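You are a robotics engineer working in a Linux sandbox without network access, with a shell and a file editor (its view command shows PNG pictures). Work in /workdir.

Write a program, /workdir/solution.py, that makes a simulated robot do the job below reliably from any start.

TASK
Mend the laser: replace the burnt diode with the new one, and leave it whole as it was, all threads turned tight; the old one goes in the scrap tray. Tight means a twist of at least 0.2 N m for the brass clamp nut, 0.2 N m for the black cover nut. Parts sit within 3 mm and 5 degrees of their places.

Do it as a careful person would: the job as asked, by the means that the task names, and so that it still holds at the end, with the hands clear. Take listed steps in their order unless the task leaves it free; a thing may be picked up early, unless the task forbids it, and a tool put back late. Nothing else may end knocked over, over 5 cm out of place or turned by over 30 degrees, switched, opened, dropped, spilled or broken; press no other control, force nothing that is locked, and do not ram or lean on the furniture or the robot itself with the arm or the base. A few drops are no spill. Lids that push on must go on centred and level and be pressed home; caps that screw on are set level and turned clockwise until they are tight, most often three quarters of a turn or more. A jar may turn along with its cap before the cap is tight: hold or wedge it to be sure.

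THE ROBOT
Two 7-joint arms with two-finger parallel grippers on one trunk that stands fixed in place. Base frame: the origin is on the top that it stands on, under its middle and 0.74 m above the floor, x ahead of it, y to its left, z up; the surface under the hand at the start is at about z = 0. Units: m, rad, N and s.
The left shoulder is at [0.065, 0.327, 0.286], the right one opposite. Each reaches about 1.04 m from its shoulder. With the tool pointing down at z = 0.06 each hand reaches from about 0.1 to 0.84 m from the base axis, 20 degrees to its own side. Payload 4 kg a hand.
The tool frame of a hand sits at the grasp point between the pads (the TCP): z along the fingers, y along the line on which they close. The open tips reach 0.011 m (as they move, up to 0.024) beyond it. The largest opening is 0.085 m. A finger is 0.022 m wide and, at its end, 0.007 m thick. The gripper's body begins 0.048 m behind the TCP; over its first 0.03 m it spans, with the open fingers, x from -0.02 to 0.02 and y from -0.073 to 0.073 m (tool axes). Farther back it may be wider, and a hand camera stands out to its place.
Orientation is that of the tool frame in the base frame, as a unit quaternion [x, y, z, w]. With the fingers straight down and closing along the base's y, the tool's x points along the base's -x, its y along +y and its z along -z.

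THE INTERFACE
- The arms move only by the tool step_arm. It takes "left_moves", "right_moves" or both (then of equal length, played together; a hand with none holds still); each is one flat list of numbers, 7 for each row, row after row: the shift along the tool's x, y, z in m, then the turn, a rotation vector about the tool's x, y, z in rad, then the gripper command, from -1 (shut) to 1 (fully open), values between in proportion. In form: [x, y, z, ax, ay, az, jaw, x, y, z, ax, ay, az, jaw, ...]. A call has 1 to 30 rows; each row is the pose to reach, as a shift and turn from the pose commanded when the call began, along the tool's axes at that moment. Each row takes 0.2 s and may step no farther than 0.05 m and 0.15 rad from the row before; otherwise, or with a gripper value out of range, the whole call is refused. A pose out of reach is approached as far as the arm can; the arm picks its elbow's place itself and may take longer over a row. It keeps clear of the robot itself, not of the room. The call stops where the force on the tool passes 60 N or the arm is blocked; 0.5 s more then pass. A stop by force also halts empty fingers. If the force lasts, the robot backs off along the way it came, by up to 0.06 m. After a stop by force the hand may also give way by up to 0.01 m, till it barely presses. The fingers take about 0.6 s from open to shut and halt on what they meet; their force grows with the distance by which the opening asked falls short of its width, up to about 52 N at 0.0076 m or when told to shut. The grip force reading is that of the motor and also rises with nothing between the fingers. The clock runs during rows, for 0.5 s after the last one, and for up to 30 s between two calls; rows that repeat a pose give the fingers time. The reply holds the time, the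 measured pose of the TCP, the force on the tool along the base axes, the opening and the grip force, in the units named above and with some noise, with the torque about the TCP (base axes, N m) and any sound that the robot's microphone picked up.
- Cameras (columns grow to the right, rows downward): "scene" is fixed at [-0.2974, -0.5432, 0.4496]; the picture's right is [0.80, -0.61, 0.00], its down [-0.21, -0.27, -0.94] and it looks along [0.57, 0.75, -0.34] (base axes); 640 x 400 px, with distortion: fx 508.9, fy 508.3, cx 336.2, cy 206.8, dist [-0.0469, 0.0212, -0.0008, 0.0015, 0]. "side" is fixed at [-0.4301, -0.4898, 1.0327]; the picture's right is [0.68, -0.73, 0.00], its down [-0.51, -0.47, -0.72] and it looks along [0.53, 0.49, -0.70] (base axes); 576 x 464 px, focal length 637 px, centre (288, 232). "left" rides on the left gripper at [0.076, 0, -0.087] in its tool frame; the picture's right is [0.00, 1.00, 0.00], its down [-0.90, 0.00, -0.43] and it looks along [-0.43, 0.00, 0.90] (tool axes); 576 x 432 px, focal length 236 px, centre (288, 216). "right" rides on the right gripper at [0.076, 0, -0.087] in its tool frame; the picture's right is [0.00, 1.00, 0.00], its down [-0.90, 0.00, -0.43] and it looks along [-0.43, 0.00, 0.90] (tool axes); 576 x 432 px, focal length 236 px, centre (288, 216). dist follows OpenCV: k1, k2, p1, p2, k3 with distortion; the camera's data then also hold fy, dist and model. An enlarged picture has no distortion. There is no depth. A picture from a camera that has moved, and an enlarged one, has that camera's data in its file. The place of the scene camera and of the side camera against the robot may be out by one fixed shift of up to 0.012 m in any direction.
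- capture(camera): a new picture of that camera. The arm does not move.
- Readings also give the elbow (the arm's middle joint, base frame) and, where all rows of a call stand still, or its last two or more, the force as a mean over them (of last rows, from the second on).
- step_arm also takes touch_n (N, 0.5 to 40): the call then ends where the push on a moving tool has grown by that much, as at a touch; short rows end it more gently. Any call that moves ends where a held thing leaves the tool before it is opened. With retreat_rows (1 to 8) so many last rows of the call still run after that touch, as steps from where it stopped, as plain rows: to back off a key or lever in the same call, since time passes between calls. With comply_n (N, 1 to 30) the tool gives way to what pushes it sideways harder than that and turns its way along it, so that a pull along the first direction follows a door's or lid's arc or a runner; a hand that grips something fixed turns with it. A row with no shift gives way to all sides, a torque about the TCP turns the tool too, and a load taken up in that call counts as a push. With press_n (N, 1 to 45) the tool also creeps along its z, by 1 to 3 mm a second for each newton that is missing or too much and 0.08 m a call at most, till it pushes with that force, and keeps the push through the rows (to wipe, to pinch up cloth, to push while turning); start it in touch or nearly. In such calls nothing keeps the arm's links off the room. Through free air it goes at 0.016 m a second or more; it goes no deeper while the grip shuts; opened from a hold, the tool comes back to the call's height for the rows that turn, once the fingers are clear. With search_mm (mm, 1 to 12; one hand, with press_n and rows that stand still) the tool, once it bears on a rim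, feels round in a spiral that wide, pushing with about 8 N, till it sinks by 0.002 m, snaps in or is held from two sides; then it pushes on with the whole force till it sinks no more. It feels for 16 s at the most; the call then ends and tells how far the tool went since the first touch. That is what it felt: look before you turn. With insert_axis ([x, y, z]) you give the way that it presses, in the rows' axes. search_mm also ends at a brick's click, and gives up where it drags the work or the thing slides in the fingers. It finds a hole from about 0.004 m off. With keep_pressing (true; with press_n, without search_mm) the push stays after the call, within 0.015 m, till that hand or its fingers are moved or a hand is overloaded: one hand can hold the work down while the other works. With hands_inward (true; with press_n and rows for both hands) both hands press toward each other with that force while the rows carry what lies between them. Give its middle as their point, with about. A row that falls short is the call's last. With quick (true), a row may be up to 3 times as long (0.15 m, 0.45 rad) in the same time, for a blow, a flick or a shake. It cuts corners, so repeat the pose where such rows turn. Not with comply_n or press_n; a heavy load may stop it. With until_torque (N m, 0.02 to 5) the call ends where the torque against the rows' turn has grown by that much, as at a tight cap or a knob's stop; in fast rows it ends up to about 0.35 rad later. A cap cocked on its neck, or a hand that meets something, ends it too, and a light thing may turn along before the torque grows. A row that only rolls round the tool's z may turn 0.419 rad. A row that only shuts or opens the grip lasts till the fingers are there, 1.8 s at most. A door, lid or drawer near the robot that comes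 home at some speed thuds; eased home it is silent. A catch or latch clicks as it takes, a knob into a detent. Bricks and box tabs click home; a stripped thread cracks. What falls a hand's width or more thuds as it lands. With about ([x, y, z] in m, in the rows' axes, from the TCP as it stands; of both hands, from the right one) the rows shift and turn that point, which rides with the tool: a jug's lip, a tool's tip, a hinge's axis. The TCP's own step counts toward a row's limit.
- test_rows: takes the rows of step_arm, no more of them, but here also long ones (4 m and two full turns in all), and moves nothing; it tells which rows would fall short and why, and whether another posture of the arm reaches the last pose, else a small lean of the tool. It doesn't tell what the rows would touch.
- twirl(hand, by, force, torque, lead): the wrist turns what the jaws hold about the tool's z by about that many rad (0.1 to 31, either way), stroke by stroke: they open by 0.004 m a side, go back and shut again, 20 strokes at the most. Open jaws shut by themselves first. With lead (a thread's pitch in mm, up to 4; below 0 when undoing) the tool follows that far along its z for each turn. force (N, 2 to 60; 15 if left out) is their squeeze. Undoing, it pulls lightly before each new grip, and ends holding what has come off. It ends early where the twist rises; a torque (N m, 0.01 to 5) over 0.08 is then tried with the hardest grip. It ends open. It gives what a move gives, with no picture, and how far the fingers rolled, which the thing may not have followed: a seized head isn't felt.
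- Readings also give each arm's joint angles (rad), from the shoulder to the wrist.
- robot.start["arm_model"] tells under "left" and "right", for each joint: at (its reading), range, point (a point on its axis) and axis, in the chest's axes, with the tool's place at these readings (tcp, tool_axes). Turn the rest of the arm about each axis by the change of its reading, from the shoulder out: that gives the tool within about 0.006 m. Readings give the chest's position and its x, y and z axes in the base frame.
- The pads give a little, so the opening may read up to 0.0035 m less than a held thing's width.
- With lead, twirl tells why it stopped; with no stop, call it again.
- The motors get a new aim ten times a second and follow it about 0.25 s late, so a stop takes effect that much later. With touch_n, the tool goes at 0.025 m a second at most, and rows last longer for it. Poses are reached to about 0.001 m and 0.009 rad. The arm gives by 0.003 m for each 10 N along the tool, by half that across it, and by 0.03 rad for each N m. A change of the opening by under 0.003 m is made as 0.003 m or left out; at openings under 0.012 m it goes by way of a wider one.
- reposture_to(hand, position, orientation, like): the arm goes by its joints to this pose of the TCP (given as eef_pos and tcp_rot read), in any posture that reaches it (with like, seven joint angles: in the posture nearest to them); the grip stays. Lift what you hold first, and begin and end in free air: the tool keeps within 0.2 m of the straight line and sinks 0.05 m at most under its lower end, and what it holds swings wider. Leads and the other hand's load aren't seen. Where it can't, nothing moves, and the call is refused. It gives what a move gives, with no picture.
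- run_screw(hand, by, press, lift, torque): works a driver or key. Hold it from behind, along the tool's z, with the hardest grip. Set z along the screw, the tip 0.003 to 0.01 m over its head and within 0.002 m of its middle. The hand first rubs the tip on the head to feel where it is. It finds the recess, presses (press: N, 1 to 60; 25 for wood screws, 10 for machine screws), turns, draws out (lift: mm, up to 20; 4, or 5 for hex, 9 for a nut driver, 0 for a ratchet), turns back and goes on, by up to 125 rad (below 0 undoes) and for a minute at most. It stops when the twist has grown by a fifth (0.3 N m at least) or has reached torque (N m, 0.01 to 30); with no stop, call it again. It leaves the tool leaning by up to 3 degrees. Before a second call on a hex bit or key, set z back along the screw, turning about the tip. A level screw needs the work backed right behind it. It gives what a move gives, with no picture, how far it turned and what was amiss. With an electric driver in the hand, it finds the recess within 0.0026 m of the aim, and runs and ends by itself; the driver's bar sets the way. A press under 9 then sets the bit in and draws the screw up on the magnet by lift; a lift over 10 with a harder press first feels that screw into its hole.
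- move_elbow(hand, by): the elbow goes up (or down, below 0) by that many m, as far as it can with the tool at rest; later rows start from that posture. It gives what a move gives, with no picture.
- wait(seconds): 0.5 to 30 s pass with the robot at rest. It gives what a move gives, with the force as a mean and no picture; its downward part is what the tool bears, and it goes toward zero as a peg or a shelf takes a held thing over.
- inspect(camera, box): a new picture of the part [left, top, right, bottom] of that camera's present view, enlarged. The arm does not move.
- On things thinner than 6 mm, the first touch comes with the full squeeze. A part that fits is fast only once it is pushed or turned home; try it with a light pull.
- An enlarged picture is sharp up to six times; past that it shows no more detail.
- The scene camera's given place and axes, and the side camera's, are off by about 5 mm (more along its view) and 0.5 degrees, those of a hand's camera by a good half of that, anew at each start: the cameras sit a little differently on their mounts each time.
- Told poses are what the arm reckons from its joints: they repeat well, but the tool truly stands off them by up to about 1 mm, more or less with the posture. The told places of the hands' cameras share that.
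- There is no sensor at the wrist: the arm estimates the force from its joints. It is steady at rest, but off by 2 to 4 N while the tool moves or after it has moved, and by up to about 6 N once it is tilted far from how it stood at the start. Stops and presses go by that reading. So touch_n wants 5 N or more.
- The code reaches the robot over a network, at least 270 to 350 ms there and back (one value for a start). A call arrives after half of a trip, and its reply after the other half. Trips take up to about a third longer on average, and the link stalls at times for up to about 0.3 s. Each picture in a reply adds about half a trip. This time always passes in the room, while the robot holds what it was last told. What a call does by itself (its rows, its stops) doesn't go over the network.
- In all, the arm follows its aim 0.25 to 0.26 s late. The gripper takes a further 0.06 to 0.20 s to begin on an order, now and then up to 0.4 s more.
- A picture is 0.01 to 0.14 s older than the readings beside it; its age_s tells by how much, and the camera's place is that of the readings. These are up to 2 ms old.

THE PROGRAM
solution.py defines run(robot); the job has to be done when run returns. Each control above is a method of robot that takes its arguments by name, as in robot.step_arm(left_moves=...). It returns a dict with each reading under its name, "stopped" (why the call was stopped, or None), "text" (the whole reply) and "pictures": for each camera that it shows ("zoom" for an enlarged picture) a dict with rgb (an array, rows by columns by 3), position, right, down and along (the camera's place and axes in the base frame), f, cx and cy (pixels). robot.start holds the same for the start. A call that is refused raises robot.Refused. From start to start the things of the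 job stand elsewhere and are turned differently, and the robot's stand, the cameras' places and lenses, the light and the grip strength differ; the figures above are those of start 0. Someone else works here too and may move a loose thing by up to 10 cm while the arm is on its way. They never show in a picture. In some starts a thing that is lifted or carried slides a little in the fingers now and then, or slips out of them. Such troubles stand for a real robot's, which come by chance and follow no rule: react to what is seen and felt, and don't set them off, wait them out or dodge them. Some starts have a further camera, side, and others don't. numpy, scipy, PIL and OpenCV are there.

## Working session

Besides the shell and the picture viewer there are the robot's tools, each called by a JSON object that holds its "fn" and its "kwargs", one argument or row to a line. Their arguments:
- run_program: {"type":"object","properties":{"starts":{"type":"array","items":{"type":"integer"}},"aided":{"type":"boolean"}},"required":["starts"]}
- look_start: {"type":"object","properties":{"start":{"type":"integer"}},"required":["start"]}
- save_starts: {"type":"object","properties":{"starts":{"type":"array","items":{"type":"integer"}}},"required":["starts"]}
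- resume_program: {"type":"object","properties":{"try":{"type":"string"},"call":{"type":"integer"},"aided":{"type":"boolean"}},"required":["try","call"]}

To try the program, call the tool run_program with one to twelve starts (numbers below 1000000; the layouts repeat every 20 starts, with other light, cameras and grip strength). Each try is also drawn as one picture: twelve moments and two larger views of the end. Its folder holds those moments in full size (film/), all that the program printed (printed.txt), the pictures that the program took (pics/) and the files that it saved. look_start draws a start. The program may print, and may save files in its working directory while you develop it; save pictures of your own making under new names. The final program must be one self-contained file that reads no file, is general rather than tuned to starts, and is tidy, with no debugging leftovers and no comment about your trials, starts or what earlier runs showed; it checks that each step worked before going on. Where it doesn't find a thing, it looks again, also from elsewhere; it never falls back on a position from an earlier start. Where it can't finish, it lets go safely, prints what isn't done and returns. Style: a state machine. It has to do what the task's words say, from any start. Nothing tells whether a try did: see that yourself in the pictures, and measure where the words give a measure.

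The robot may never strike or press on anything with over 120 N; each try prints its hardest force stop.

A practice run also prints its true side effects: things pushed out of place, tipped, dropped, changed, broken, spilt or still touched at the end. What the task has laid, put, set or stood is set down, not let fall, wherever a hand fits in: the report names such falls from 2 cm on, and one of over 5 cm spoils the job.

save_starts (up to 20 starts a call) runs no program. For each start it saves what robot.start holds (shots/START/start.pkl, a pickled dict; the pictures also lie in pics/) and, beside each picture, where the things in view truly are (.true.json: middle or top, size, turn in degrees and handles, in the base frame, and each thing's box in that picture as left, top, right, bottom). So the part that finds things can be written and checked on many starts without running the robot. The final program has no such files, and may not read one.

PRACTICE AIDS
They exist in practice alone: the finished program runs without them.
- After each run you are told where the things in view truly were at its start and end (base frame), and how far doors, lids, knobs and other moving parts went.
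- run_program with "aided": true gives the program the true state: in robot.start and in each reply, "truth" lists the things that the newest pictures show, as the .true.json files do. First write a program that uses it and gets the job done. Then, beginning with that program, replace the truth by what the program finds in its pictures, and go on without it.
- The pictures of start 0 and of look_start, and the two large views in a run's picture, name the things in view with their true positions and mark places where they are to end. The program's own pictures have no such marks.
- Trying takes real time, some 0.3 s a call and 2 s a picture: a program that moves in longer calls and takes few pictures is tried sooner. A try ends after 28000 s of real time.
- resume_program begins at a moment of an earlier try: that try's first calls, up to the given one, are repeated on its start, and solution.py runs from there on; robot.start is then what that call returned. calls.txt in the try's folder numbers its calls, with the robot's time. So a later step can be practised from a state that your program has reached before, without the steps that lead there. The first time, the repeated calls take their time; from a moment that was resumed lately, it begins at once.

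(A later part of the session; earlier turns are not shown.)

```bash
cd /workdir; cat src/b_shapes.py src/b_zhand.py
```

```text
# ------------------------------------------------------------------- parts

BASE, DECK = 0.014, 0.03        # heights of the laser's two plates
LASER_BLOCKS = (
    [box(0.0715, 0.115, BASE), box(0.043, 0.049, DECK), box(0.012, 0.013, 0.032, -0.025, -0.031),
     box(0.004, 0.006, 0.037, -0.025, -0.031), carry(level(0.017, -0.033, 0, -0.5), box(0.014, 0.006, 0.055)),
     drum(0.003, 0.069, -0.011, 0.016), drum(0.006, 0.05, -0.034, 0.016), drum(0.0025, 0.058, -0.034, 0.016)]
    + [drum(radius, top, 0, y) for y in (-0.068, 0.068) for radius, top in ((0.003, 0.122), (0.006, 0.022))]
    + [box(0.013, 0.003, 0.034, 0.018, y) for y in (0.001, 0.031)]
    + [box(0.002, 0.003, 0.043, x, y) for x in (0.007, 0.029) for y in (0.001, 0.031)]
    + [box(0.006, 0.0015, 0.042, 0.018, y) for y in (-0.0115, 0.0435)])
HALF_TURN = level(0, 0, 0, np.pi)


class Part:
    """A thing of the job. Its frame has the laser's axes when it is in place."""
    blocks = ()                 # its body
    face = None                 # points that span what has its colour
    outline = None              # its edges
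    period = np.pi              # the turn after which it looks the same, 0 if round
    freedom = (1, 1, 1)         # which of its axes a turn can be seen about
    attitudes = ((0, 0, 0),)    # the ways it may lie, as rotation vectors, the likeliest first
    upsets = {2: {0: 0, 180: 7.2}}      # for an axis, by its degrees from the vertical: the work to set it right
    grip = None                 # the tool's usual pose in its frame
    width = opening = 0.0       # of the fingers: on it, and on the way to it
    lift = 0.0                  # how far it must rise to come clear of its seat
    proud = 0.0035              # stopped this far over its seat, it has not gone in

    def __init__(self, name, colour, seat=None, spare=0.0):
        self.name, self.colour = name, colour
        self.seat = seat        # its place in the laser's frame
        self.spare = spare      # room to be left around it on the bench
        self.home = None        # its pose on the laser
        self.place = None       # its pose as last seen
        self.hull = np.vstack(self.blocks)
        low, high = self.hull.min(axis=0), self.hull.max(axis=0)
        self.middle, self.half, self.foot = (low + high) / 2, (high - low) / 2, low[2]
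        self.radius = max(self.half[:2])
        self.is_tall = self.half[2] > 0.025

    def edges(self, eye):
        """The edges that show from a point in its frame."""
        return self.outline

    def patch(self, eye):
        """Points that show its colour from a point in its frame."""
        return inside(self.face)

    def usual_grips(self):
        """Pairs of its pose and the tool's in its frame, to take it as it stands level."""
        return [(self.place, self.grip), (self.place, self.grip @ HALF_TURN)]

    def pinches(self):
        """Other ways to hold it: its pose, a frame in it that lies between the pads
        with y from one to the other, and the width there."""
        return []

    def can_mount(self, held):
        """Whether it can be put in its seat as it is held."""
        return held[2, 2] < -0.97

    def disorder(self, up):
        """How far it is from lying right when let go with `up` as the vertical in its frame."""
        return sum(np.interp(np.arccos(np.clip(up[..., axis], -1, 1)) / DEG, list(work), list(work.values()))
                   for axis, work in self.upsets.items())

    def spins(self):
        """Its poses, as a round thing, that have their y axis about level."""
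        first = np.arctan2(self.place[2, 1], self.place[2, 0])
        spins = [self.place @ level(0, 0, 0, first + step * 15 * DEG) for step in range(24)]
        return [spin for spin in spins if abs(spin[2, 1]) < 0.2]

    def turned(self, frame, yaws):
        """The poses with its middle at the origin that lie like `frame`, turned by these yaws."""
        if self.period == 0 and abs(frame[2, 2]) > 0.97:
            yaws = (0,)
        return [level(0, 0, 0, yaw) @ shifted(frame, *-carry(frame, self.middle)) for yaw in yaws]


class Cover(Part):
    blocks = (box(0.058, 0.085, 0.089), box(0.007, 0.026, 0.111))
    outline = np.vstack([rectangle(0.116, 0.17, 0.089, step=0.004)]
                        + [rectangle(0.0222, 0.0702, 0.0894, x=x, step=0.004) for x in (-0.036, 0.036)])
    face = outline[:, :3]
    grip, width, opening, lift = downward(0, 0, 0.116, -90 * DEG), 0.014, 0.03, 0.011

    def pinches(self):
        return [(self.place, level(0, 0, 0.099, yaw * DEG), self.width) for yaw in (90, -90)]


class Shield(Part):
    blocks = (box(0.049, 0.055, 0.065), drum(0.01, 0.083))
    outline = np.vstack([rectangle(0.0963, 0.1082, 0.065, step=0.003), circle(0.009, 0.083, count=16)])
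    face = outline[:-16, :3]
    grip, width, opening, lift = downward(0, 0, 0.0905, -105 * DEG), 0.0196, 0.032, 0.009

    def pinches(self):
        return [(self.place, inverse(self.place) @ spin @ level(0, 0, 0.074), self.width) for spin in self.spins()]


class Tray(Part):
    floor = 0.004
    blocks = ([box(0.055, 0.045, floor)] + [box(0.003, 0.045, 0.025, x=x) for x in (-0.052, 0.052)]
              + [box(0.055, 0.003, 0.025, y=y) for y in (-0.042, 0.042)])
    outline = rectangle(0.11, 0.09, 0.025, corner=0.014, step=0.003)
    face = outline[:, :3]


class Nut(Part):
    """A knurled disc on a boss."""
    drums = ((0.0128, 0.005, 0.015), (0.0065, 0.0, 0.005))
    blocks = [drum(radius, top, foot=foot) for radius, foot, top in drums]
    face = blocks[0]
    period, freedom = 0, (1, 1, 0)
    attitudes = [(0, tilt * DEG, 0) for tilt in (0, 90, 180, 35, 62, 120, 150)]
    upsets = {2: {0: 0, 25: 1, 58: 1.8, 66: 3.2, 90: 2.5, 106: 3, 112: 5.6, 180: 5}}
    grip, width, opening, lift = downward(0, 0, 0.0285), 0.0256, 0.035, 0.012

    def edges(self, eye):
        towards, aside = np.arctan2(eye[1], eye[0]), np.hypot(eye[0], eye[1])
        slant = aside / np.linalg.norm(eye)
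        edges = [circle(0.0033, 0.015 * (eye[2] > 0))] if slant < 0.95 else []
        for radius, foot, top in self.drums:
            for z, inner in ((foot, eye[2] < foot), (top, eye[2] > top)):
                edges.append(circle(radius - 0.0003 * inner, z + 0.0004 * (not inner) * np.sign(foot + top - 2 * z),
                                    count=round(radius * 1600), around=towards, span=1.3))
                if inner:
                    edges.append(circle(radius, z, count=round(radius * 2200), around=towards + np.pi, span=1.55))
            if slant > 0.6:
                for x, y in circle(radius, 0, count=2, around=towards, span=2 * np.arccos(radius / aside))[:, :2]:
                    edges.append(line((x, y, foot + 0.001), (x, y, top - 0.001), 0.0008))
        edges = np.vstack(edges)
        sight = edges[:, None, :3] + np.arange(0.001, 0.03, 0.001)[:, None] * eye / np.linalg.norm(eye)
        out, z = np.hypot(sight[..., 0], sight[..., 1]), sight[..., 2]
        hidden = [(out < radius - 0.0004) & (foot + 0.0004 < z) & (z < top - 0.0004)
                  for radius, foot, top in self.drums]
        return edges[~np.any(hidden, axis=(0, 2))]

    def usual_grips(self):
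        return [(level(*self.place[:3, 3], yaw * DEG), self.grip) for yaw in (-90, -135, -45, 180, -10, 90)]

    def pinches(self):
        pinches = [(spin, level(0, 0, 0.01), self.width) for spin in self.spins()]
        if abs(self.place[2, 2]) < 0.3:
            pinches += [(self.place, pose(self.middle, (way * np.pi / 2, 0, 0)), 0.015) for way in (1, -1)]
        return pinches

    def can_mount(self, held):
        return held[2, 2] < -np.cos(4.5 * DEG) and abs(carry(held, (0, 0, 0.01))[0]) < 0.002


class Bar(Part):
    """The clamp bar, alike on both faces; its origin is under the hole for the stud."""
    pin = -0.0231
    blocks = (box(0.034, 0.0078, 0.009, x=0.003),)
    face = blocks[0]
    period = 2 * np.pi
    attitudes = [(roll * DEG, pitch * DEG, 0) for roll, pitch in (
        (0, 0), (90, 0), (40, 0), (-40, 0), (0, 22), (0, -22), (0, 45), (0, -45))]
    upsets = {0: {0: 3.6, 90: 0, 180: 3.6}, 1: {0: 2.5, 38: 3, 45: 1.4, 90: 0, 135: 1.4, 142: 3, 180: 2.5}}
    grip, width, opening, lift, proud = downward(-0.01, 0, 0.026), 0.0157, 0.023, 0.021, 0.0042

    def edges(self, eye):
        if eye[2] < 0.0045:
            flip = pose((0, 0, 0.009), (np.pi, 0, 0))
            return moved(flip, self.edges(carry(flip, eye) + (0, 0, 1e-9)))
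        side, slant = np.sign(eye[1]) * 0.0075, abs(eye[1] / eye[2])
        rails = [(-side, 0.0087), (side, 0.0087)] + [(side, 0.0003)] * int(slant > 0.45)
        edges = [line((start, y, z), (end, y, z), 0.0012)
                 for start, end in ((0.007, 0.036), (-0.017, -0.007)) for y, z in rails[int(slant > 6):]]
        if slant > 0.45:
            y = side * np.sign(0.037 - eye[0])
            edges += [line((x, y, 0.001), (x, y, 0.008), 0.0008) for x, y in ((0.0372, y), (-0.031, 0))]
        if slant < 2.5:
            z = 0.0088 * (eye[0] < 0.037)
            edges += [circle(0.0079, 0.0083, x=self.pin, count=6, around=way * np.pi / 2, span=0.3) for way in (1, -1)]
            edges += [circle(0.0078, 0.0007 if eye[0] < self.pin else 0.0087, x=self.pin, around=np.pi, span=1.19),
                      line((0.0372, -0.006, z), (0.0372, 0.006, z), 0.0008),
                      circle(0.0036, 0.0083), circle(0.0031, 0.0083, x=self.pin)]
        return np.vstack(edges)

    def pinches(self):
        roll, width = (0, self.width) if abs(self.place[2, 1]) < abs(self.place[2, 2]) else (np.pi / 2, 0.009)
        pinches = [(pose((x, 0, 0.0045), (roll, 0, 0)), width) for x in (-0.023, -0.01, 0.003, 0.017, 0.03)]
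        pinches.append((level(*self.middle, np.pi / 2), 0.068))
        return [(self.place, frame @ turn, width) for frame, width in pinches for turn in (np.eye(4), HALF_TURN)]

    def can_mount(self, held):
        return held[2, 2] < -0.98 and abs(held[1, 1]) > 0.98 and abs(inverse(held)[0, 3] + 0.01) < 0.007


class Diode(Part):
    """Its red end lies at +y."""
    along = pose(turn=(-np.pi / 2, 0, 0))
    blocks = (carry(along, drum(0.0081, 0.025, foot=-0.025)),)
    face = carry(along, drum(0.007, 0.025, foot=0.018))
    period, freedom = 2 * np.pi, (1, 0, 1)
    attitudes = [(pitch * DEG, 0, 0) for pitch in (0, 90, 22, -22, 50, -50, -90)]
    upsets = {1: {0: 2.5, 30: 3, 90: 0, 150: 3, 180: 2.5}}
    grip = downward(0, 0, 0, -90 * DEG, 25 * DEG) @ pose((0.0045, 0, -0.021))
    width, opening, lift, proud = 0.0156, 0.024, 0.012, 0.0022

    def edges(self, eye):
        eye = carry(inverse(self.along), eye)
        towards, aside = np.arctan2(eye[1], eye[0]), max(np.hypot(eye[0], eye[1]), 0.02)
        edges = [line((x, y, start), (x, y, end), step)
                 for x, y in circle(0.008, 0, count=2, around=towards, span=2 * np.arccos(0.008 / aside))[:, :2]
                 for start, end, step in ((-0.0232, -0.0186, 0.0007), (-0.018, 0.0165, 0.002), (0.019, 0.024, 0.0005))]
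        for z, radius, count in ((0.025, 0.0074, 16), (0.0182, 0.0078, 14), (-0.0184, 0.008, 14),
                                 (-0.0234, 0.008, 8), (-0.025, 0.0073, 8)):
            beyond = abs(z) > 0.024 and eye[2] / z > 1
            edges.append(circle(radius, z, count=count, around=towards + np.pi * beyond, span=1.1))
        return moved(self.along, np.vstack(edges))

    def patch(self, eye, ys=(0.0198, 0.0215, 0.0232)):
        x, y, _ = carry(inverse(self.along), eye)
        arcs = [circle(0.0078, z, count=5, around=np.arctan2(y, x), span=0.6) for z in ys]
        return carry(self.along, np.vstack(arcs)[:, :3])

    def usual_grips(self):
        return [(self.place, self.grip)]

    def pinches(self):
        rolls = np.arange(6) * 30 * DEG if abs(self.place[2, 1]) > 0.95 else (0,)
        pinches = [(level(0, y, 0, np.pi / 2), self.width) for y in np.arange(-3, 4) * 0.007] + [(np.eye(4), 0.05)]
        return [(self.place @ pose(turn=(0, roll, 0)), frame @ turn, width)
                for roll in rolls for frame, width in pinches for turn in (np.eye(4), HALF_TURN)]

    def can_mount(self, held):
        """The fingers have to go between the prongs of its saddles."""
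        tool = inverse(held)
        lean = np.arctan2(tool[1, 2], -tool[2, 2])
        _, y, z = carry(tool, (-0.011, 0, 0.024))
        return (tool[0, 1] > 0.9 and 0.25 < lean < 0.55 and z < -0.002
                and y + z * np.tan(lean) > -0.0098 and y - z / np.tan(lean) < 0.0098)


def make_parts():
    return dict(
        near_nut=Nut("black cover nut", black, (0, -0.068, 0.103)),
        far_nut=Nut("black cover nut", black, (0, 0.068, 0.103)),
        cover=Cover("red cover", red, (0, 0, BASE)),
        shield=Shield("heat shield", warm, (0, 0, BASE)),
        brass_nut=Nut("brass clamp nut", warm, (-0.011, 0.016, 0.059)),
        bar=Bar("clamp bar", green, (-0.011, 0.016, 0.05)),
        burnt=Diode("burnt diode", red, (0.018, 0.016, 0.042)),
        diode=Diode("new diode", red, (0.018, 0.016, 0.042), spare=0.1),
        tray=Tray("scrap tray", yellow, spare=0.1))


# -------------------------------------------------------------------- hand
# All in the tool frame.

CAMERA = np.array([[0, -0.90283, -0.43, 0.0762],
                   [1, 0, 0, 0],
                   [0, -0.43, 0.90283, -0.0867],
                   [0, 0, 0, 1]])
WRIST = (0, 0, -0.31)
BODY_BLOCKS = [corners((-0.04, 0.04), (-0.042, 0.042), (-0.36, -0.075)),
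               corners((-0.055, -0.03), (-0.022, 0.022), (-0.11, -0.066)),
               corners((0.03, 0.1), (-0.022, 0.022), (-0.115, -0.07)),
               corners((0.03, 0.078), (-0.048, 0.048), (-0.16, -0.125))]


def tip_of(opening):
    """How far the fingertips reach at an opening."""
    return np.sqrt(0.0568 ** 2 - (opening / 2 - 0.0053) ** 2) - 0.0322


def finger_blocks(opening):
    """Blocks of eight corners that enclose the fingers and their links."""
    half, tip = opening / 2, tip_of(opening)
    blocks = [corners((-0.03, 0.03), (-0.05, 0.05), (-0.08, -0.05))]
    for s in (1, -1):
        blocks.append(corners((-0.011, 0.0113), (s * (half - 0.0003), s * (half + 0.0077)), (tip - 0.04, tip)))
        blocks.append(np.vstack([
            corners((-0.011, 0.0115), (s * half, s * (half + 0.016)), (tip - 0.02,)),
            corners((-0.014, 0.015), (s * half, s * (half + 0.02)), (tip - 0.038,))]))
        blocks.append(np.vstack([
            corners((-0.02, 0.02), (s * (half + 0.0005), s * (half + 0.028)), (tip - 0.037,)),
            corners((-0.02, 0.02), (s * 0.008, s * (0.06 + 0.3 * half)), (-0.056,))]))
    return blocks


def skin(block, step):
    """Points about `step` apart on the faces of a block of eight corners."""
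    block = block.reshape(2, 2, 2, 3)
    counts = [int(np.linalg.norm(np.diff(block, axis=axis), axis=-1).max() / step) + 2 for axis in range(3)]
    weights = [np.column_stack([np.linspace(1, 0, count), np.linspace(0, 1, count)]) for count in counts]
    outer = np.ones(counts, bool)
    outer[1:-1, 1:-1, 1:-1] = False
    return np.einsum("ai,bj,ck,ijkd->abcd", *weights, block)[outer]


@functools.lru_cache(maxsize=None)
def hand_points(width, opening):
    """Points on the hand as it closes from an opening to a width."""
    blocks = finger_blocks(opening) + finger_blocks(width + 0.001)[1::3] + BODY_BLOCKS
    return np.vstack([skin(block, np.clip((tip_of(opening) - block[:, 2].max()) / 6, 0.003, 0.016))
                      for block in blocks])
```

```bash
cd /workdir; cat src/c_view.py
```

```text
# ------------------------------------------------------------------ vision

FOCAL, PICTURE = 236.3, np.array([576, 432])


def camera_of(picture):
    """The camera's pose as the robot tells it."""
    camera = np.eye(4)
    camera[:3] = np.column_stack([picture[key] for key in ("right", "down", "along", "position")])
    return camera


class View:
    """A picture of the hand camera, with the poses of the camera and the tool."""

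    def __init__(self, picture, gains, camera, tool, opening):
        self.rgb = np.asarray(picture["rgb"], np.float32) * gains
        self.focal = picture["f"]
        self.centre = np.array([picture["cx"], picture["cy"]]) - 0.5
        self.camera, self.eye, self.tool = camera, camera[:3, 3], tool
        self.blurred = {}
        self.clear = np.zeros(self.rgb.shape[:2], np.uint8)
        self.clear[3:-3, 3:-3] = 1
        for block in finger_blocks(opening):
            self.hide(carry(tool, block))

    def hide(self, points):
        """Leave out the part of the picture that these points span."""
        pixels = np.clip(self.project(points), -20000, 20000)
        cv2.fillConvexPoly(self.clear, cv2.convexHull(np.round(pixels).astype(np.int32)), 0)

    def project(self, points, camera=None):
        camera = self.camera if camera is None else camera
        local = (points - camera[:3, 3]) @ camera[:3, :3]
        return self.focal * local[..., :2] / np.maximum(local[..., 2:], 0.004) + self.centre

    def scale(self, point):
        """Pixels per metre at that point."""
        return self.focal / max((point - self.eye) @ self.camera[:3, 2], 0.02)

    def sample(self, pixels, blur=0.0):
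        blur = round(blur * 2) / 2
        if blur not in self.blurred:
            self.blurred[blur] = cv2.GaussianBlur(self.rgb, (0, 0), blur) if blur else self.rgb
        return cv2.remap(self.blurred[blur], pixels.astype(np.float32), None, cv2.INTER_LINEAR,
                         borderMode=cv2.BORDER_REPLICATE)

    def sees(self, pixels):
        return cv2.remap(self.clear, pixels.astype(np.float32), None, cv2.INTER_NEAREST) > 0

    def plan(self, points, cell):
        """The colours at a grid of points that are `cell` apart, and which are in sight."""
        pixels = self.project(points)
        middle = points[points.shape[0] // 2, points.shape[1] // 2]
        return self.sample(pixels, min(0.4 * cell * self.scale(middle), 6)), self.sees(pixels)

    def match(self, edges, reach):
        """Find the picture's edge next to each model point, within `reach` of it.

        Gives the points that are in sight, the edges' normals, the pixels found,
        their weights and the reach in pixels."""
        pixels = self.project(edges[:, :3])
        along = self.project(edges[:, :3] + 1e-4 * edges[:, 3:]) - pixels
        along /= np.linalg.norm(along, axis=1, keepdims=True) + 1e-12
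        normal = along[:, ::-1] * (1, -1)
        span = max(reach * self.scale(edges[:, :3].mean(axis=0)), 1.5)
        step = max(span / 8, 0.5)
        offsets = np.arange(-round(span / step) - 2, round(span / step) + 3) * step
        rays = pixels[:, None] + normal[:, None] * offsets[:, None]
        seen = self.sees(rays[:, [2, len(offsets) // 2, -3]]).all(axis=1)
        blur = max(step, 0.9)
        profile = sum(self.sample(rays + s * blur * along[:, None], blur) for s in (-1.5, 0, 1.5)) / 3
        gain = 8 / np.sqrt(profile.mean(axis=1, keepdims=True) + 8) * blur / step
        slope = np.linalg.norm((profile[:, 2:] - profile[:, :-2]) * gain, axis=2)
        left, peak, right = slope[:, :-2], slope[:, 1:-1], slope[:, 2:]
        merit = (peak >= left) * (peak > right) * peak / (peak + 25) * np.exp(-(offsets[2:-2] / span) ** 2)
        rows, best = np.arange(len(edges)), merit.argmax(axis=1)
        left, peak, right = left[rows, best], peak[rows, best], right[rows, best]
        fine = np.clip((right - left) / np.maximum(4 * peak - 2 * left - 2 * right, 1e-6), -0.5, 0.5)
        found = pixels + normal * (offsets[2:-2][best] + fine * step)[:, None]
        weight = np.clip((peak - 3) / 8, 0, 1) * (merit[rows, best] > 0)
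        return edges[seen, :3], normal[seen], found[seen], weight[seen], span


def align(shape, views, start, slack, reaches=(0.003, 0.0018, 0.001, 0.0006), mount_slack=None):
    """Fit a shape's edges to the views.

    `shape(eye)` gives the edges seen from a point in the part's frame, and `slack`
    how far each of the six coordinates of `start` may be off, in that frame. With
    `mount_slack`, an error of the camera's mounting is fitted along with them.
    Gives the pose, the share of its edges that were met, and the mounting error."""
    slack = np.array(list(slack) + list(mount_slack or [0] * 6), float)
    free = np.flatnonzero(slack)
    state = np.zeros(12)

    def poses(values):
        return start @ pose(values[:3], values[3:6]), pose(values[6:9], values[9:])

    def misses(values):
        part, error = poses(values)
        return np.concatenate([
            ((view.project(carry(part, points), view.camera @ error) - found) * normal).sum(axis=1) / span
            for view, (points, normal, found, _, span) in zip(views, matches)])

    for reach in np.repeat(reaches, 2):
        part, error = poses(state)
        matches, total = [], 0
        for view in views:
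            seen_as = view.camera @ inverse(view.camera @ error) @ part
            edges = shape(carry(inverse(seen_as), view.eye))
            points, *rest = view.match(moved(seen_as, edges), reach)
            matches.append((carry(inverse(seen_as), points), *rest))
            total += len(edges)
        weight = np.concatenate([match[3] for match in matches])
        if len(weight) < 0.25 * total:
            return start, 0.0, np.eye(4)
        miss = misses(state)
        change = np.column_stack([(misses(state + 1e-5 * np.eye(12)[i]) - miss) / 1e-5 * slack[i] for i in free])
        offset, step = state[free] / slack[free], np.zeros(len(free))
        for spread in (1.0, 0.5, 0.3, 0.3):
            trust = 4 * weight / (1 + ((miss + change @ step) / spread) ** 2) ** 2
            step = -np.linalg.solve(change.T @ (change * trust[:, None]) + np.eye(len(free)),
                                    change.T @ (trust * miss) + offset)
        state[free] += step * slack[free]
    part, error = poses(state)
    return part, float(np.mean(weight * (np.abs(misses(state)) < 0.6))), error


def search(part, view, around, radius, turns, cell, count=1, allowed=None):
    """The likeliest poses of a part, with their scores, by the directions of its edges and
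    the colour of its face. Each is one of the `turns`, set level with a point and within
    `radius` of it, on a cell that is allowed."""
    eye = view.eye - around
    models = [moved(turn, part.edges(carry(inverse(turn), eye))) for turn in turns]
    height = np.median(np.vstack(models)[:, 2])
    middle = round((np.linalg.norm(part.half) + 0.005) / cell)
    points = grid(*around[:2], around[2] + height, radius + (middle + 1) * cell, cell)
    rgb, seen = view.plan(points, cell)
    dx, dy = (cv2.Sobel(np.sqrt(rgb + 8), cv2.CV_32F, *order) for order in ((1, 0), (0, 1)))
    field = np.dstack([(dx * dx - dy * dy).sum(axis=2), 2 * (dx * dy).sum(axis=2)])
    field *= (seen / (np.linalg.norm(field, axis=2) + 12))[..., None]
    layers = np.dstack([cv2.GaussianBlur(field, (0, 0), 0.8), part.colour(rgb) * seen, teal(rgb) * seen])
    size = (fft.next_fast_len(len(points), True),) * 2
    spectra = fft.rfft2(layers.transpose(2, 0, 1).astype(np.float32), size)
    points = points[middle:-middle, middle:-middle]

    def flat(model):
        """Where points show on the plan, in cells from the middle of the stencil."""
        return (eye + (model - eye) * ((height - eye[2]) / (model[:, 2:] - eye[2])))[:, :2] / cell

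    def cells(model):
        return np.clip(np.round(flat(model)).astype(np.int32) + middle, 0, 2 * middle)

    def spot(model):
        """Weighs what lies within an outline against a band around it."""
        inner = cv2.fillConvexPoly(np.zeros((2 * middle + 1,) * 2, np.uint8), cv2.convexHull(cells(model)), 1)
        band = cv2.dilate(inner, np.ones((2 * round(0.004 / cell) + 1,) * 2, np.uint8)) - inner
        return inner / inner.sum() - band / max(band.sum(), 1)

    scores = []
    for turn, edges in zip(turns, models):
        x, y = (flat(edges[:, :3] + 1e-4 * edges[:, 3:]) - flat(edges[:, :3])).T
        angle = 2 * np.arctan2(y, x)
        stencil = np.zeros((4, 2 * middle + 1, 2 * middle + 1), np.float32)
        for layer, wave in enumerate((np.cos, np.sin)):
            np.add.at(stencil[layer], tuple(cells(edges[:, :3]).T[::-1]), -wave(angle) / len(edges))
        stencil[2] = 0.45 * spot(carry(turn, part.face))
        stencil[3] = -0.4 * spot(edges[:, :3])
        score = fft.irfft2((spectra * fft.rfft2(stencil, size).conj()).sum(axis=0), size)
        scores.append(score[:len(points), :len(points)])
    best, which = np.max(scores, axis=0), np.argmax(scores, axis=0)
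    if allowed is not None:
        best[~value_at(allowed, points)] = -1
    poses = []
    for _ in range(count):
        row, column = np.unravel_index(best.argmax(), best.shape)
        frame = shifted(turns[which[row, column]], *points[row, column, :2], around[2])
        poses.append((float(best[row, column]), frame))
        cv2.circle(best, (int(column), int(row)), round(0.02 / cell), -1, -1)
    return poses


def headings(part, cell, span=np.pi):
    """The yaws to try for a part, in a search with that size of cell."""
    step = min(2.5 * cell / part.radius, 0.4 if part.period == 0 else 0.2)
    span = min(span, part.period / 2 or np.pi)
    return np.linspace(-span, span, 2 * int(np.ceil(span / step)) + 1)


def colours_at(part, view, frame, *options):
    """The colours of a part's patch, as far as it is in sight."""
    pixels = view.project(carry(frame, part.patch(carry(inverse(frame), view.eye), *options)))[None]
    return view.sample(pixels, 1.0)[view.sees(pixels)][None]


def shows_colour(part, view, frame, colour):
    """Whether a picture has that colour where a part would be at that pose."""
    colours = colours_at(part, view, frame)
    return colours.size > 0 and colour(colours).mean() > 0.35


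def is_burnt(diode, view, frame):
    """Whether the diode at that pose is brown all over. The new one mirrors what is around it."""
    body = colours_at(diode, view, frame, np.linspace(-0.016, 0.014, 8))[0] + 1
    return bool(np.percentile(body[:, 2] / body[:, 0], 75) < 0.89) if body.size else None


def slack_of(part, shift, rise, tilt, yaw):
    return (shift, shift, rise, *np.multiply((tilt, tilt, yaw), part.freedom))


def recognise(part, view, guess, radius, span):
    """The pose of a part that lies much like a guess, within `radius` and `span` of it, or None."""
    cell = max(part.radius / 36, radius / 60, 0.0005)
    turns = part.turned(guess, headings(part, cell, span))
    starts = search(part, view, carry(guess, part.middle), radius, turns, cell, 2)
    fits = []
    for slack in (slack_of(part, 0.004, 0.002, 0.01, 0.1), slack_of(part, 0.004, 0.01, 0.15, 0.1)):
        for _, start in starts:
            frame, share, _ = align(part.edges, [view], start, slack)
            if share > 0.62 and shows_colour(part, view, frame, part.colour):
                fits.append((share, frame))
                if share > 0.76:
                    return frame
    return max(fits, key=lambda fit: fit[0])[1] if fits else None


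def locate(part, views, around, radius, floor=-1.0):
    """The pose of a part that may lie any way, with its middle within `radius`
    of a point and none of it under a height, or None."""
    cell = max(part.radius / 36, 0.0006)
    slack = slack_of(part, 0.006, 0.006, 0.25, 0.25)
    found, most = None, 0.0
    for attitude, view in itertools.product(part.attitudes, views):
        turns = part.turned(pose(turn=attitude), headings(part, cell))
        (_, start), = search(part, view, around, radius, turns, cell)
        frame, share, _ = align(part.edges, [view], start, slack)
        if share > 0.45 and len(views) > 1:
            frame, share, _ = align(part.edges, views, frame, slack, (0.004, 0.0025, 0.0015, 0.001, 0.0006))
        evidence = (share - 0.4) * np.sqrt(sum(len(part.edges(carry(inverse(frame), other.eye))) for other in views))
        if (share > 0.55 and evidence > most and shows_colour(part, view, frame, part.colour)
                and carry(frame, part.hull)[:, 2].min() > floor - 0.003):
            found, most = frame, evidence
    return found


def pose_in_hand(part, view, held):
    """The pose of a held part in the tool frame, or None. Between the pads it can slide
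    and pitch; the further a pose is from `held`, the better it has to fit the picture."""
    pivot = level(*carry(view.tool, (0, 0, 0.019)), yaw_of(view.tool))
    within = inverse(pivot) @ view.tool @ held

    def shape(eye):
        return moved(within, part.edges(carry(inverse(within), eye)))

    firm = (0.0001 + 0.0005 * part.is_tall, 0.0005, 0.004, 0.006, 0.02, 0.02)
    loose = (0.001, 0.0005, 0.005, 0.01, 0.1, 0.04)
    slides = (0, -0.005, 0.005)
    trials = [(0.02 * (z != 0), pose((0, 0, z)), firm) for z in slides]
    trials += [(0.1, pose((x, 0, z), (0, pitch, 0)), loose)
               for x in (0, 0.004, -0.004) for pitch in (0, 0.12, -0.12, 0.27, -0.27) for z in slides]
    found, best = None, 0.4
    for doubt, change, slack in trials:
        frame, share, _ = align(shape, [view], pivot @ change, slack)
        if share - doubt > best:
            found, best = inverse(view.tool) @ frame @ within, share - doubt
        if best > 0.78:
            break
    return found
```

```bash
cd /workdir; cat src/e_bench.py src/a_geom.py
```

```text
# ------------------------------------------------------------------- bench
# A layer is a square map of the bench, with rows along y and columns along x.

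CELL = 0.005
PLAN = grid(0.4, -0.1, 0.0, 0.55, CELL)
RELIEF_SIZE = 1101
LEVELS = (0.0, 0.025, 0.07, 0.095, 0.15, 0.22, 0.4)     # heights by which things on it are sorted


def cells_of(layer, points):
    cell = CELL * (len(PLAN) - 1) / (len(layer) - 1)
    return np.clip(np.round((points[..., :2] - PLAN[0, 0, :2]) / cell).astype(np.int32), 0, len(layer) - 1)


def value_at(layer, points):
    cells = cells_of(layer, points)
    return layer[cells[..., 1], cells[..., 0]]


def reshaped(mask, operation, rows, columns=None):
    """A mask after one of OpenCV's morphological operations, with a box of that many cells."""
    return cv2.morphologyEx(mask.astype(np.uint8), operation, np.ones((rows, columns or rows), np.uint8)) > 0


def mask_of(points, margin):
    """The cells of the plan within a margin of what these points span."""
    rim = (cv2.convexHull(points[:, :2].astype(np.float32)) + circle(margin, 0, count=12)[:, :2]).reshape(-1, 2)
    mask = np.zeros(PLAN.shape[:2], np.uint8)
    return cv2.fillConvexPoly(mask, cv2.convexHull(cells_of(mask, rim)), 1) > 0


def crowding(mask, points):
    """For each cell of the plan, a cost for these points, set there, being on the mask or near it."""
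    middle = len(PLAN) // 2
    reach = min(int(np.abs(points[:, :2]).max() / CELL) + 6, middle)
    window = slice(middle - reach, middle + reach + 1)
    stencil = sum(cost * mask_of(points + PLAN[middle, middle], margin)
                  for margin, cost in ((0.01, 2.5), (0.024, 0.002)))
    return cv2.filter2D(mask.astype(np.float32), -1, stencil[window, window].astype(np.float32))


def too_near_or_far(wrist):
    """Whether the arm is sure not to get its wrist to these points."""
    reach = np.linalg.norm(wrist[..., :2] - SHOULDER, axis=-1)
    return (np.hypot(reach, wrist[..., 2] - 0.286) < 0.25) | (reach > 0.72)


class Bench:
    """Where the bench top is bare, as seen from above, and what rises behind it."""

    def __init__(self):
        self.bare = np.zeros(PLAN.shape[:2], bool)
        self.taken = np.zeros(PLAN.shape[:2], bool)
        self.backdrop = np.zeros(PLAN.shape[:2])

    def add(self, view):
        """Note the bare cells in a picture. Gives those that it shows covered."""
        rgb, seen = view.plan(PLAN, CELL)
        bare = cv2.medianBlur(teal(rgb).astype(np.float32), 3) > 0.5
        self.bare |= seen & bare
        return reshaped(seen, cv2.MORPH_ERODE, 7) & ~bare

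    def open_top(self):
        """The cells where a loose thing can lie: not on the leaflet, and not off the bench."""
        return reshaped(self.bare, cv2.MORPH_CLOSE, 33) & ((self.backdrop < 0.01) | self.bare)

    def raise_backdrop(self, start):
        """Work out the heights of the leaflet, which leans back beyond x = start, and of the wall."""
        top = reshaped(self.bare, cv2.MORPH_OPEN, 5)
        rows = top.any(axis=1)
        back = np.percentile(np.where(top, PLAN[..., 0], 0).max(axis=1)[rows], 90)
        leaflet = ~self.bare & (PLAN[..., 0] > start)
        leaflet |= reshaped(leaflet & (PLAN[..., 0] > start + 0.1), cv2.MORPH_CLOSE, 1, 21)
        leaflet = reshaped(reshaped(leaflet, cv2.MORPH_OPEN, 25), cv2.MORPH_DILATE, 3)
        leaflet &= reshaped(np.broadcast_to(rows[:, None], top.shape), cv2.MORPH_ERODE, 7)
        slope = cv2.dilate(1.4 * CELL * (np.cumsum(leaflet, axis=1) - 1), np.ones((13, 1), np.uint8))
        self.backdrop = np.where(PLAN[..., 0] > back, 1.0, np.clip(slope, 0, 0.27) * leaflet)

    def brushes(self, points, poses):
        """The most of these points that are in the backdrop at any of the poses, and that are close to it."""
        swept = np.array([carry(frame, points) for frame in poses])
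        return tuple((value_at(layer, swept) > swept[..., 2]).sum(axis=1).max()
                     for layer in (self.backdrop, cv2.dilate(self.backdrop, np.ones((7, 7), np.uint8))))

    def spot(self, part, hull, tools, others, avoid=()):
        """A level frame on the bare top with room for these points of a part and for the hand at
        each of these poses, or None. Frames much like those in `avoid` are left out."""
        heights = np.maximum(self.backdrop, LEVELS[1] * (self.taken | ~self.bare))
        for other in others:
            for block in other.blocks:
                block = carry(other.place, block)
                top = block[:, 2].max() if other.is_tall else LEVELS[1]
                heights = np.maximum(heights, top * mask_of(block, 0.003))
            spare = mask_of(other.place[None, :3, 3], other.spare * (1 if part.is_tall else 0.4))
            heights = np.maximum(heights, LEVELS[1] * spare)
        base = np.linalg.norm(PLAN[..., :2] - ((0.32, -0.6) if part.is_tall else (0.33, -0.12)), axis=2)
        base += 1000 * (PLAN[..., 0] < 0.15)
        hand = np.vstack([carry(tool, hand_points(part.width, part.opening)) for tool in tools])
        best, least = None, 5.0
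        for yaw in np.arange(4) * 90 * DEG:
            turn = level(0, 0, 0, yaw)
            cost = base + 0.04 * abs(wrap(yaw_of(turn @ tools[0]) + 90 * DEG))
            for frame in avoid:
                cost += 1000 * mask_of(frame[None, :3, 3], 0.05) * (gap(frame, turn)[1] < 0.1)
            for floor, ceiling in zip(LEVELS, LEVELS[1:]):
                cost += crowding(heights > floor, carry(turn, np.vstack([hull, hand[hand[:, 2] < ceiling + 0.005]])))
            for tool in tools:
                wrist = PLAN + np.minimum(carry(turn @ tool, WRIST), (1, 1, 0.34))
                cost += 1000 * reshaped(too_near_or_far(wrist), cv2.MORPH_DILATE, 9)
            if cost.min() < least:
                best, least = level(*PLAN[np.unravel_index(cost.argmin(), cost.shape)], yaw), cost.min()
        return best


class Relief:
    """How high things stand on the bench, by the millimetre."""

    def __init__(self, blocks, backdrop):
        self.blocks = blocks
        self.height = np.zeros((RELIEF_SIZE, RELIEF_SIZE), np.float32)
        for block in sorted(blocks, key=lambda block: block[:, 2].max()):
            cv2.fillConvexPoly(self.height, cv2.convexHull(cells_of(self.height, block)), float(block[:, 2].max()))
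        self.raise_to(cv2.resize(backdrop.astype(np.float32), self.height.shape))

    def raise_to(self, layer):
        self.height = np.maximum(self.height, layer)
        self.widened = cv2.dilate(self.height, cv2.getStructuringElement(cv2.MORPH_ELLIPSE, (5, 5)))

    def add_clutter(self, part, view):
        """Add whatever else a picture shows on the bench next to a part."""
        view = copy.copy(view)
        view.clear = view.clear.copy()
        for block in self.blocks + [carry(part.place, part.middle + corners(*np.outer(part.half + 0.003, (-1, 1))))]:
            if block[:, 2].max() < view.eye[2] - 0.03:
                view.hide(block)
        view.clear = reshaped(view.clear, cv2.MORPH_ERODE, 9).astype(np.uint8)
        points = grid(*carry(part.place, part.middle)[:2], 0.007, 0.05, 0.001)
        rgb, seen = view.plan(points, 0.001)
        taken = reshaped(seen & (cv2.medianBlur(teal(rgb).astype(np.float32), 5) < 0.3), cv2.MORPH_OPEN, 3)
        layer = np.zeros_like(self.height)
        layer[tuple(cells_of(layer, points[taken]).T[::-1])] = 0.02
        self.raise_to(layer)

    def clash(self, points):
        """A cost for these points being in things, or only just clear of them."""
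        deep = np.count_nonzero(value_at(self.height, points) > points[:, 2])
        near = np.count_nonzero(value_at(self.widened, points) > points[:, 2] - 0.0008)
        return 3.5 * (deep > 0) + np.sqrt(deep) / 2 + np.sqrt(near) / 6

    def shows(self, part, frame, eye):
        """Whether most of a part at that pose is in sight from a point."""
        points = carry(frame, inside(part.face))
        points[:, 2] = points[:, 2].max()
        ways = (eye - points) / np.linalg.norm(eye - points, axis=1, keepdims=True)
        rays = points[:, None] + ways[:, None] * np.arange(0.008, 0.14, 0.003)[:, None]
        return (value_at(self.height, rays) < rays[..., 2]).all(axis=1).mean() > 0.8


# ------------------------------------------------------------------- grips

Grip = namedtuple("Grip", "tool held width opening")
LEANS = np.arange(-35, 55.1, 0.5) * DEG     # at which the hand stays clear of the bench


def best_put(part, held, width, leans=LEANS):
    """The best way to set a held part down: its cost, and the tool's pose
    in a level frame that is on the bench under the part and headed like the tool."""
    up = np.column_stack([np.sin(leans), 0 * leans, -np.cos(leans)])
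    sole = (carry(held, part.hull) @ up.T).min(axis=0)
    tips = (corners((-0.011, 0.011), (0,), (tip_of(width),)) @ up.T).min(axis=0) - 0.0005
    cost = part.disorder(up @ held[:3, :3]) + np.maximum(sole - tips, 0) / 0.012 + np.abs(leans) / (200 * DEG)
    best = cost.argmin()
    tool = downward(0, 0, -min(sole[best], tips[best]), 0, leans[best])
    return cost[best], shifted(tool, *-carry(tool @ held, part.middle)[:2])


def odd_grips(part):
    """All the grips on a part's pinches, with a cost for each being unsure."""
    for place, pinch, width in part.pinches():
        frame = place @ pinch
        slope, yaw, point = np.arcsin(np.clip(frame[2, 1], -1, 1)), yaw_of(frame), frame[:3, 3]
        if abs(slope) > 0.8:
            continue
        squared = pose(point, -slope * np.array([np.cos(yaw), np.sin(yaw), 0])) @ pose(-point) @ place
        base = (0.15 + 2 * abs(slope) + abs(wrap(yaw + 90 * DEG)) / 15
                + np.linalg.norm(pinch[:3, 3] - part.middle) / 0.04 + 0.3 * (width > 0.03))
        for lean, aside, (depth, shallow) in itertools.product(
                np.array([0, 12, -12, 25, -24, 36, -35, 46, 55]) * DEG, (0, -0.0045, 0.0045, -0.008, 0.008),
                ((0.0065, 0.0), (0.0035, 0.1), (0.001, 0.5))):
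            tool = downward(*point, yaw, lean) @ pose((-aside, 0, depth - tip_of(width)))
            if not too_near_or_far(carry(tool, WRIST)):
                yield base + shallow + (aside / 0.013) ** 2 + abs(lean) / 3, tool, inverse(tool) @ squared, width


def grips_on(part, relief, to_mount, failed):
    """Ways to take a loose part, the best first: clear of other things, and such that
    it can be mounted or set down right. Those like a failed one come late."""
    def clash(grip):
        doubt = sum(gap(grip.tool, other)[0] < 0.006 and gap(grip.tool, other)[1] < 0.3 for other in failed)
        return relief.clash(carry(grip.tool, hand_points(grip.width, grip.opening))) + 1.5 * doubt

    usual = []
    if tilt_of(part.place) < 0.1:
        usual = [Grip(place @ grip, inverse(grip), part.width, part.opening) for place, grip in part.usual_grips()]
    yield from (grip for grip in usual
                if clash(grip) == 0 and relief.shows(part, part.place, (grip.tool @ CAMERA)[:3, 3]))
    rated = [(clash(grip), grip) for grip in usual]
    for cost, tool, held, width in odd_grips(part):
        if not (to_mount and part.can_mount(held)):
            cost += 0.8 * to_mount + best_put(part, held, width)[0]
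        for room, narrow in ((0.009, 0.0), (0.004, 0.4)):
            grip = Grip(tool, held, width, width + room)
            rated.append((cost + narrow + clash(grip), grip))
    offered = []
    for _, grip in sorted(rated, key=lambda pair: pair[0])[:1500]:
        if all(np.abs(grip.tool - other)[:3, :3].max() > 0.1 for other in offered):
            offered.append(grip.tool)
            yield grip
"""Replace the laser's burnt diode.

The right arm does the work, guided by its hand camera. Lengths are in m and
angles in rad; a pose is a 4 x 4 matrix in the base frame unless said otherwise.
"""
import copy
import functools
import itertools
import re
from collections import namedtuple
from enum import Enum

import cv2
import numpy as np
from scipy import fft
from scipy.spatial.transform import Rotation

DEG = np.pi / 180


# ---------------------------------------------------------------- geometry

def pose(shift=(0, 0, 0), turn=(0, 0, 0)):
    """The pose with this origin and this rotation vector."""
    result = np.eye(4)
    result[:3, :3] = cv2.Rodrigues(np.array(turn, float))[0]
    result[:3, 3] = shift
    return result


def level(x, y, z, yaw=0.0):
    return pose((x, y, z), (0, 0, yaw))


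def downward(x, y, z, yaw=0.0, lean=0.0):
    """A tool pose with the fingers down. At yaw 0 the camera is on the -x side;
    a lean lifts the camera."""
    return level(x, y, z, yaw) @ pose(turn=(0, np.pi + lean, 0))


def lean_of(tool):
    return np.arcsin(tool[2, 0])


def upright(tool, most=27 * DEG):
    """A tool pose with its lean cut down to an angle."""
    return tool @ pose(turn=(0, np.clip(lean_of(tool), -most, most) - lean_of(tool), 0))


def inverse(frame):
    result = np.eye(4)
    result[:3, :3] = frame[:3, :3].T
    result[:3, 3] = -frame[:3, :3].T @ frame[:3, 3]
    return result


def carry(frame, points):
    return np.asarray(points, float) @ frame[:3, :3].T + frame[:3, 3]


def shifted(frame, x=0.0, y=0.0, z=0.0):
    return pose((x, y, z)) @ frame


def at_height(frame, z):
    return shifted(frame, z=z - frame[2, 3])


def turn_of(frame):
    return Rotation.from_matrix(frame[:3, :3]).as_rotvec()


def yaw_of(frame):
    """The heading of a frame, taken from its y axis."""
    return np.arctan2(-frame[0, 1], frame[1, 1])


def tilt_of(frame):
    return np.arccos(np.clip(frame[2, 2], -1, 1))


def wrap(angle, period=2 * np.pi):
    return (angle + period / 2) % period - period / 2


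def gap(a, b):
    """Distance and angle between two poses."""
    return np.linalg.norm(a[:3, 3] - b[:3, 3]), np.linalg.norm(turn_of(inverse(a) @ b))


def blend(start, end, share, spin=0.0):
    """The pose that share of the way; `spin` of its turn is made about the vertical."""
    rest = turn_of(inverse(level(0, 0, 0, spin) @ start) @ end)
    result = level(0, 0, 0, spin * share) @ start @ pose(turn=rest * share)
    result[:3, 3] = start[:3, 3] + share * (end[:3, 3] - start[:3, 3])
    return result


def corners(xs, ys, zs):
    return np.array([(x, y, z) for x in xs for y in ys for z in zs], float)


def inside(points):
    return np.vstack([points.mean(axis=0) + share * (points - points.mean(axis=0)) for share in (0.5, 0.7, 0.85)])


def grid(x, y, z, half, cell):
    steps = np.arange(-round(half / cell), round(half / cell) + 1) * cell
    return np.stack(np.broadcast_arrays(x + steps[None], y + steps[:, None], z), axis=-1)


# ------------------------------------------------------------------ shapes
# An edge is an array of rows (point, direction); a block is a set of points
# that span a convex solid.

def line(start, end, step=0.002):
    start, end = np.array(start, float), np.array(end, float)
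    length = np.linalg.norm(end - start)
    count = max(2, round(length / step))
    points = start + np.outer((np.arange(count) + 0.5) / count, end - start)
    return np.hstack([points, np.tile((end - start) / length, (count, 1))])


def rectangle(size_x, size_y, z, x=0.0, corner=0.001, step=0.002):
    a, b = size_x / 2, size_y / 2
    return np.vstack([line((x + s * a, corner - b, z), (x + s * a, b - corner, z), step) for s in (1, -1)]
                     + [line((x - a + corner, s * b, z), (x + a - corner, s * b, z), step) for s in (1, -1)])


def circle(radius, z, x=0.0, y=0.0, count=20, around=0.0, span=np.pi):
    t = around + span * (2 * (np.arange(count) + 0.5) / count - 1)
    return np.column_stack([x + radius * np.cos(t), y + radius * np.sin(t), np.full(count, z),
                            -np.sin(t), np.cos(t), np.zeros(count)])


def moved(frame, edges):
    return np.hstack([carry(frame, edges[:, :3]), edges[:, 3:] @ frame[:3, :3].T])


def box(half_x, half_y, top, x=0.0, y=0.0, foot=0.0):
    return corners((x - half_x, x + half_x), (y - half_y, y + half_y), (foot, top))


def drum(radius, top, x=0.0, y=0.0, foot=0.0):
    return np.vstack([circle(radius, z, x, y, 16)[:, :3] for z in (foot, top)])


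def tint(hue, width, least=0.25):
    """A function that rates colours from 0 to 1 by how near they come to that hue (degrees)."""
    def rate(rgb):
        hsv = cv2.cvtColor(rgb / 255, cv2.COLOR_RGB2HSV)
        near = np.clip((width - np.abs(wrap(hsv[..., 0] - hue, 360))) / 8 + 0.5, 0, 1)
        return near * np.clip((hsv[..., 1] - least) / 0.12 + 0.5, 0, 1) * (hsv[..., 2] > 0.06)
    return rate


red, green, yellow, teal = tint(357, 22), tint(143, 22, 0.3), tint(48, 16, 0.4), tint(185, 27, 0.1)


def white_balance(rgb):
    """Gains for the three channels that give the mat on the bench its usual hue."""
    mat = rgb[tint(187, 34, 0.15)(rgb) > 0.5]
    blueness = np.median(mat[:, 2] / mat[:, 1]) if len(mat) else 1.09
    return np.array([1, 1, np.clip(1.09 / blueness, 0.8, 1.2)], np.float32)


def warm(rgb):
    """Brass and copper, which glare to white."""
    return np.maximum(tint(35, 28, 0.2)(rgb), rgb[..., 0] > 240)


def black(rgb):
    top, low = rgb.max(axis=-1), rgb.min(axis=-1)
    return ((top < 60) | (top < 190) & (top - low < 0.25 * top)).astype(np.float32)
```

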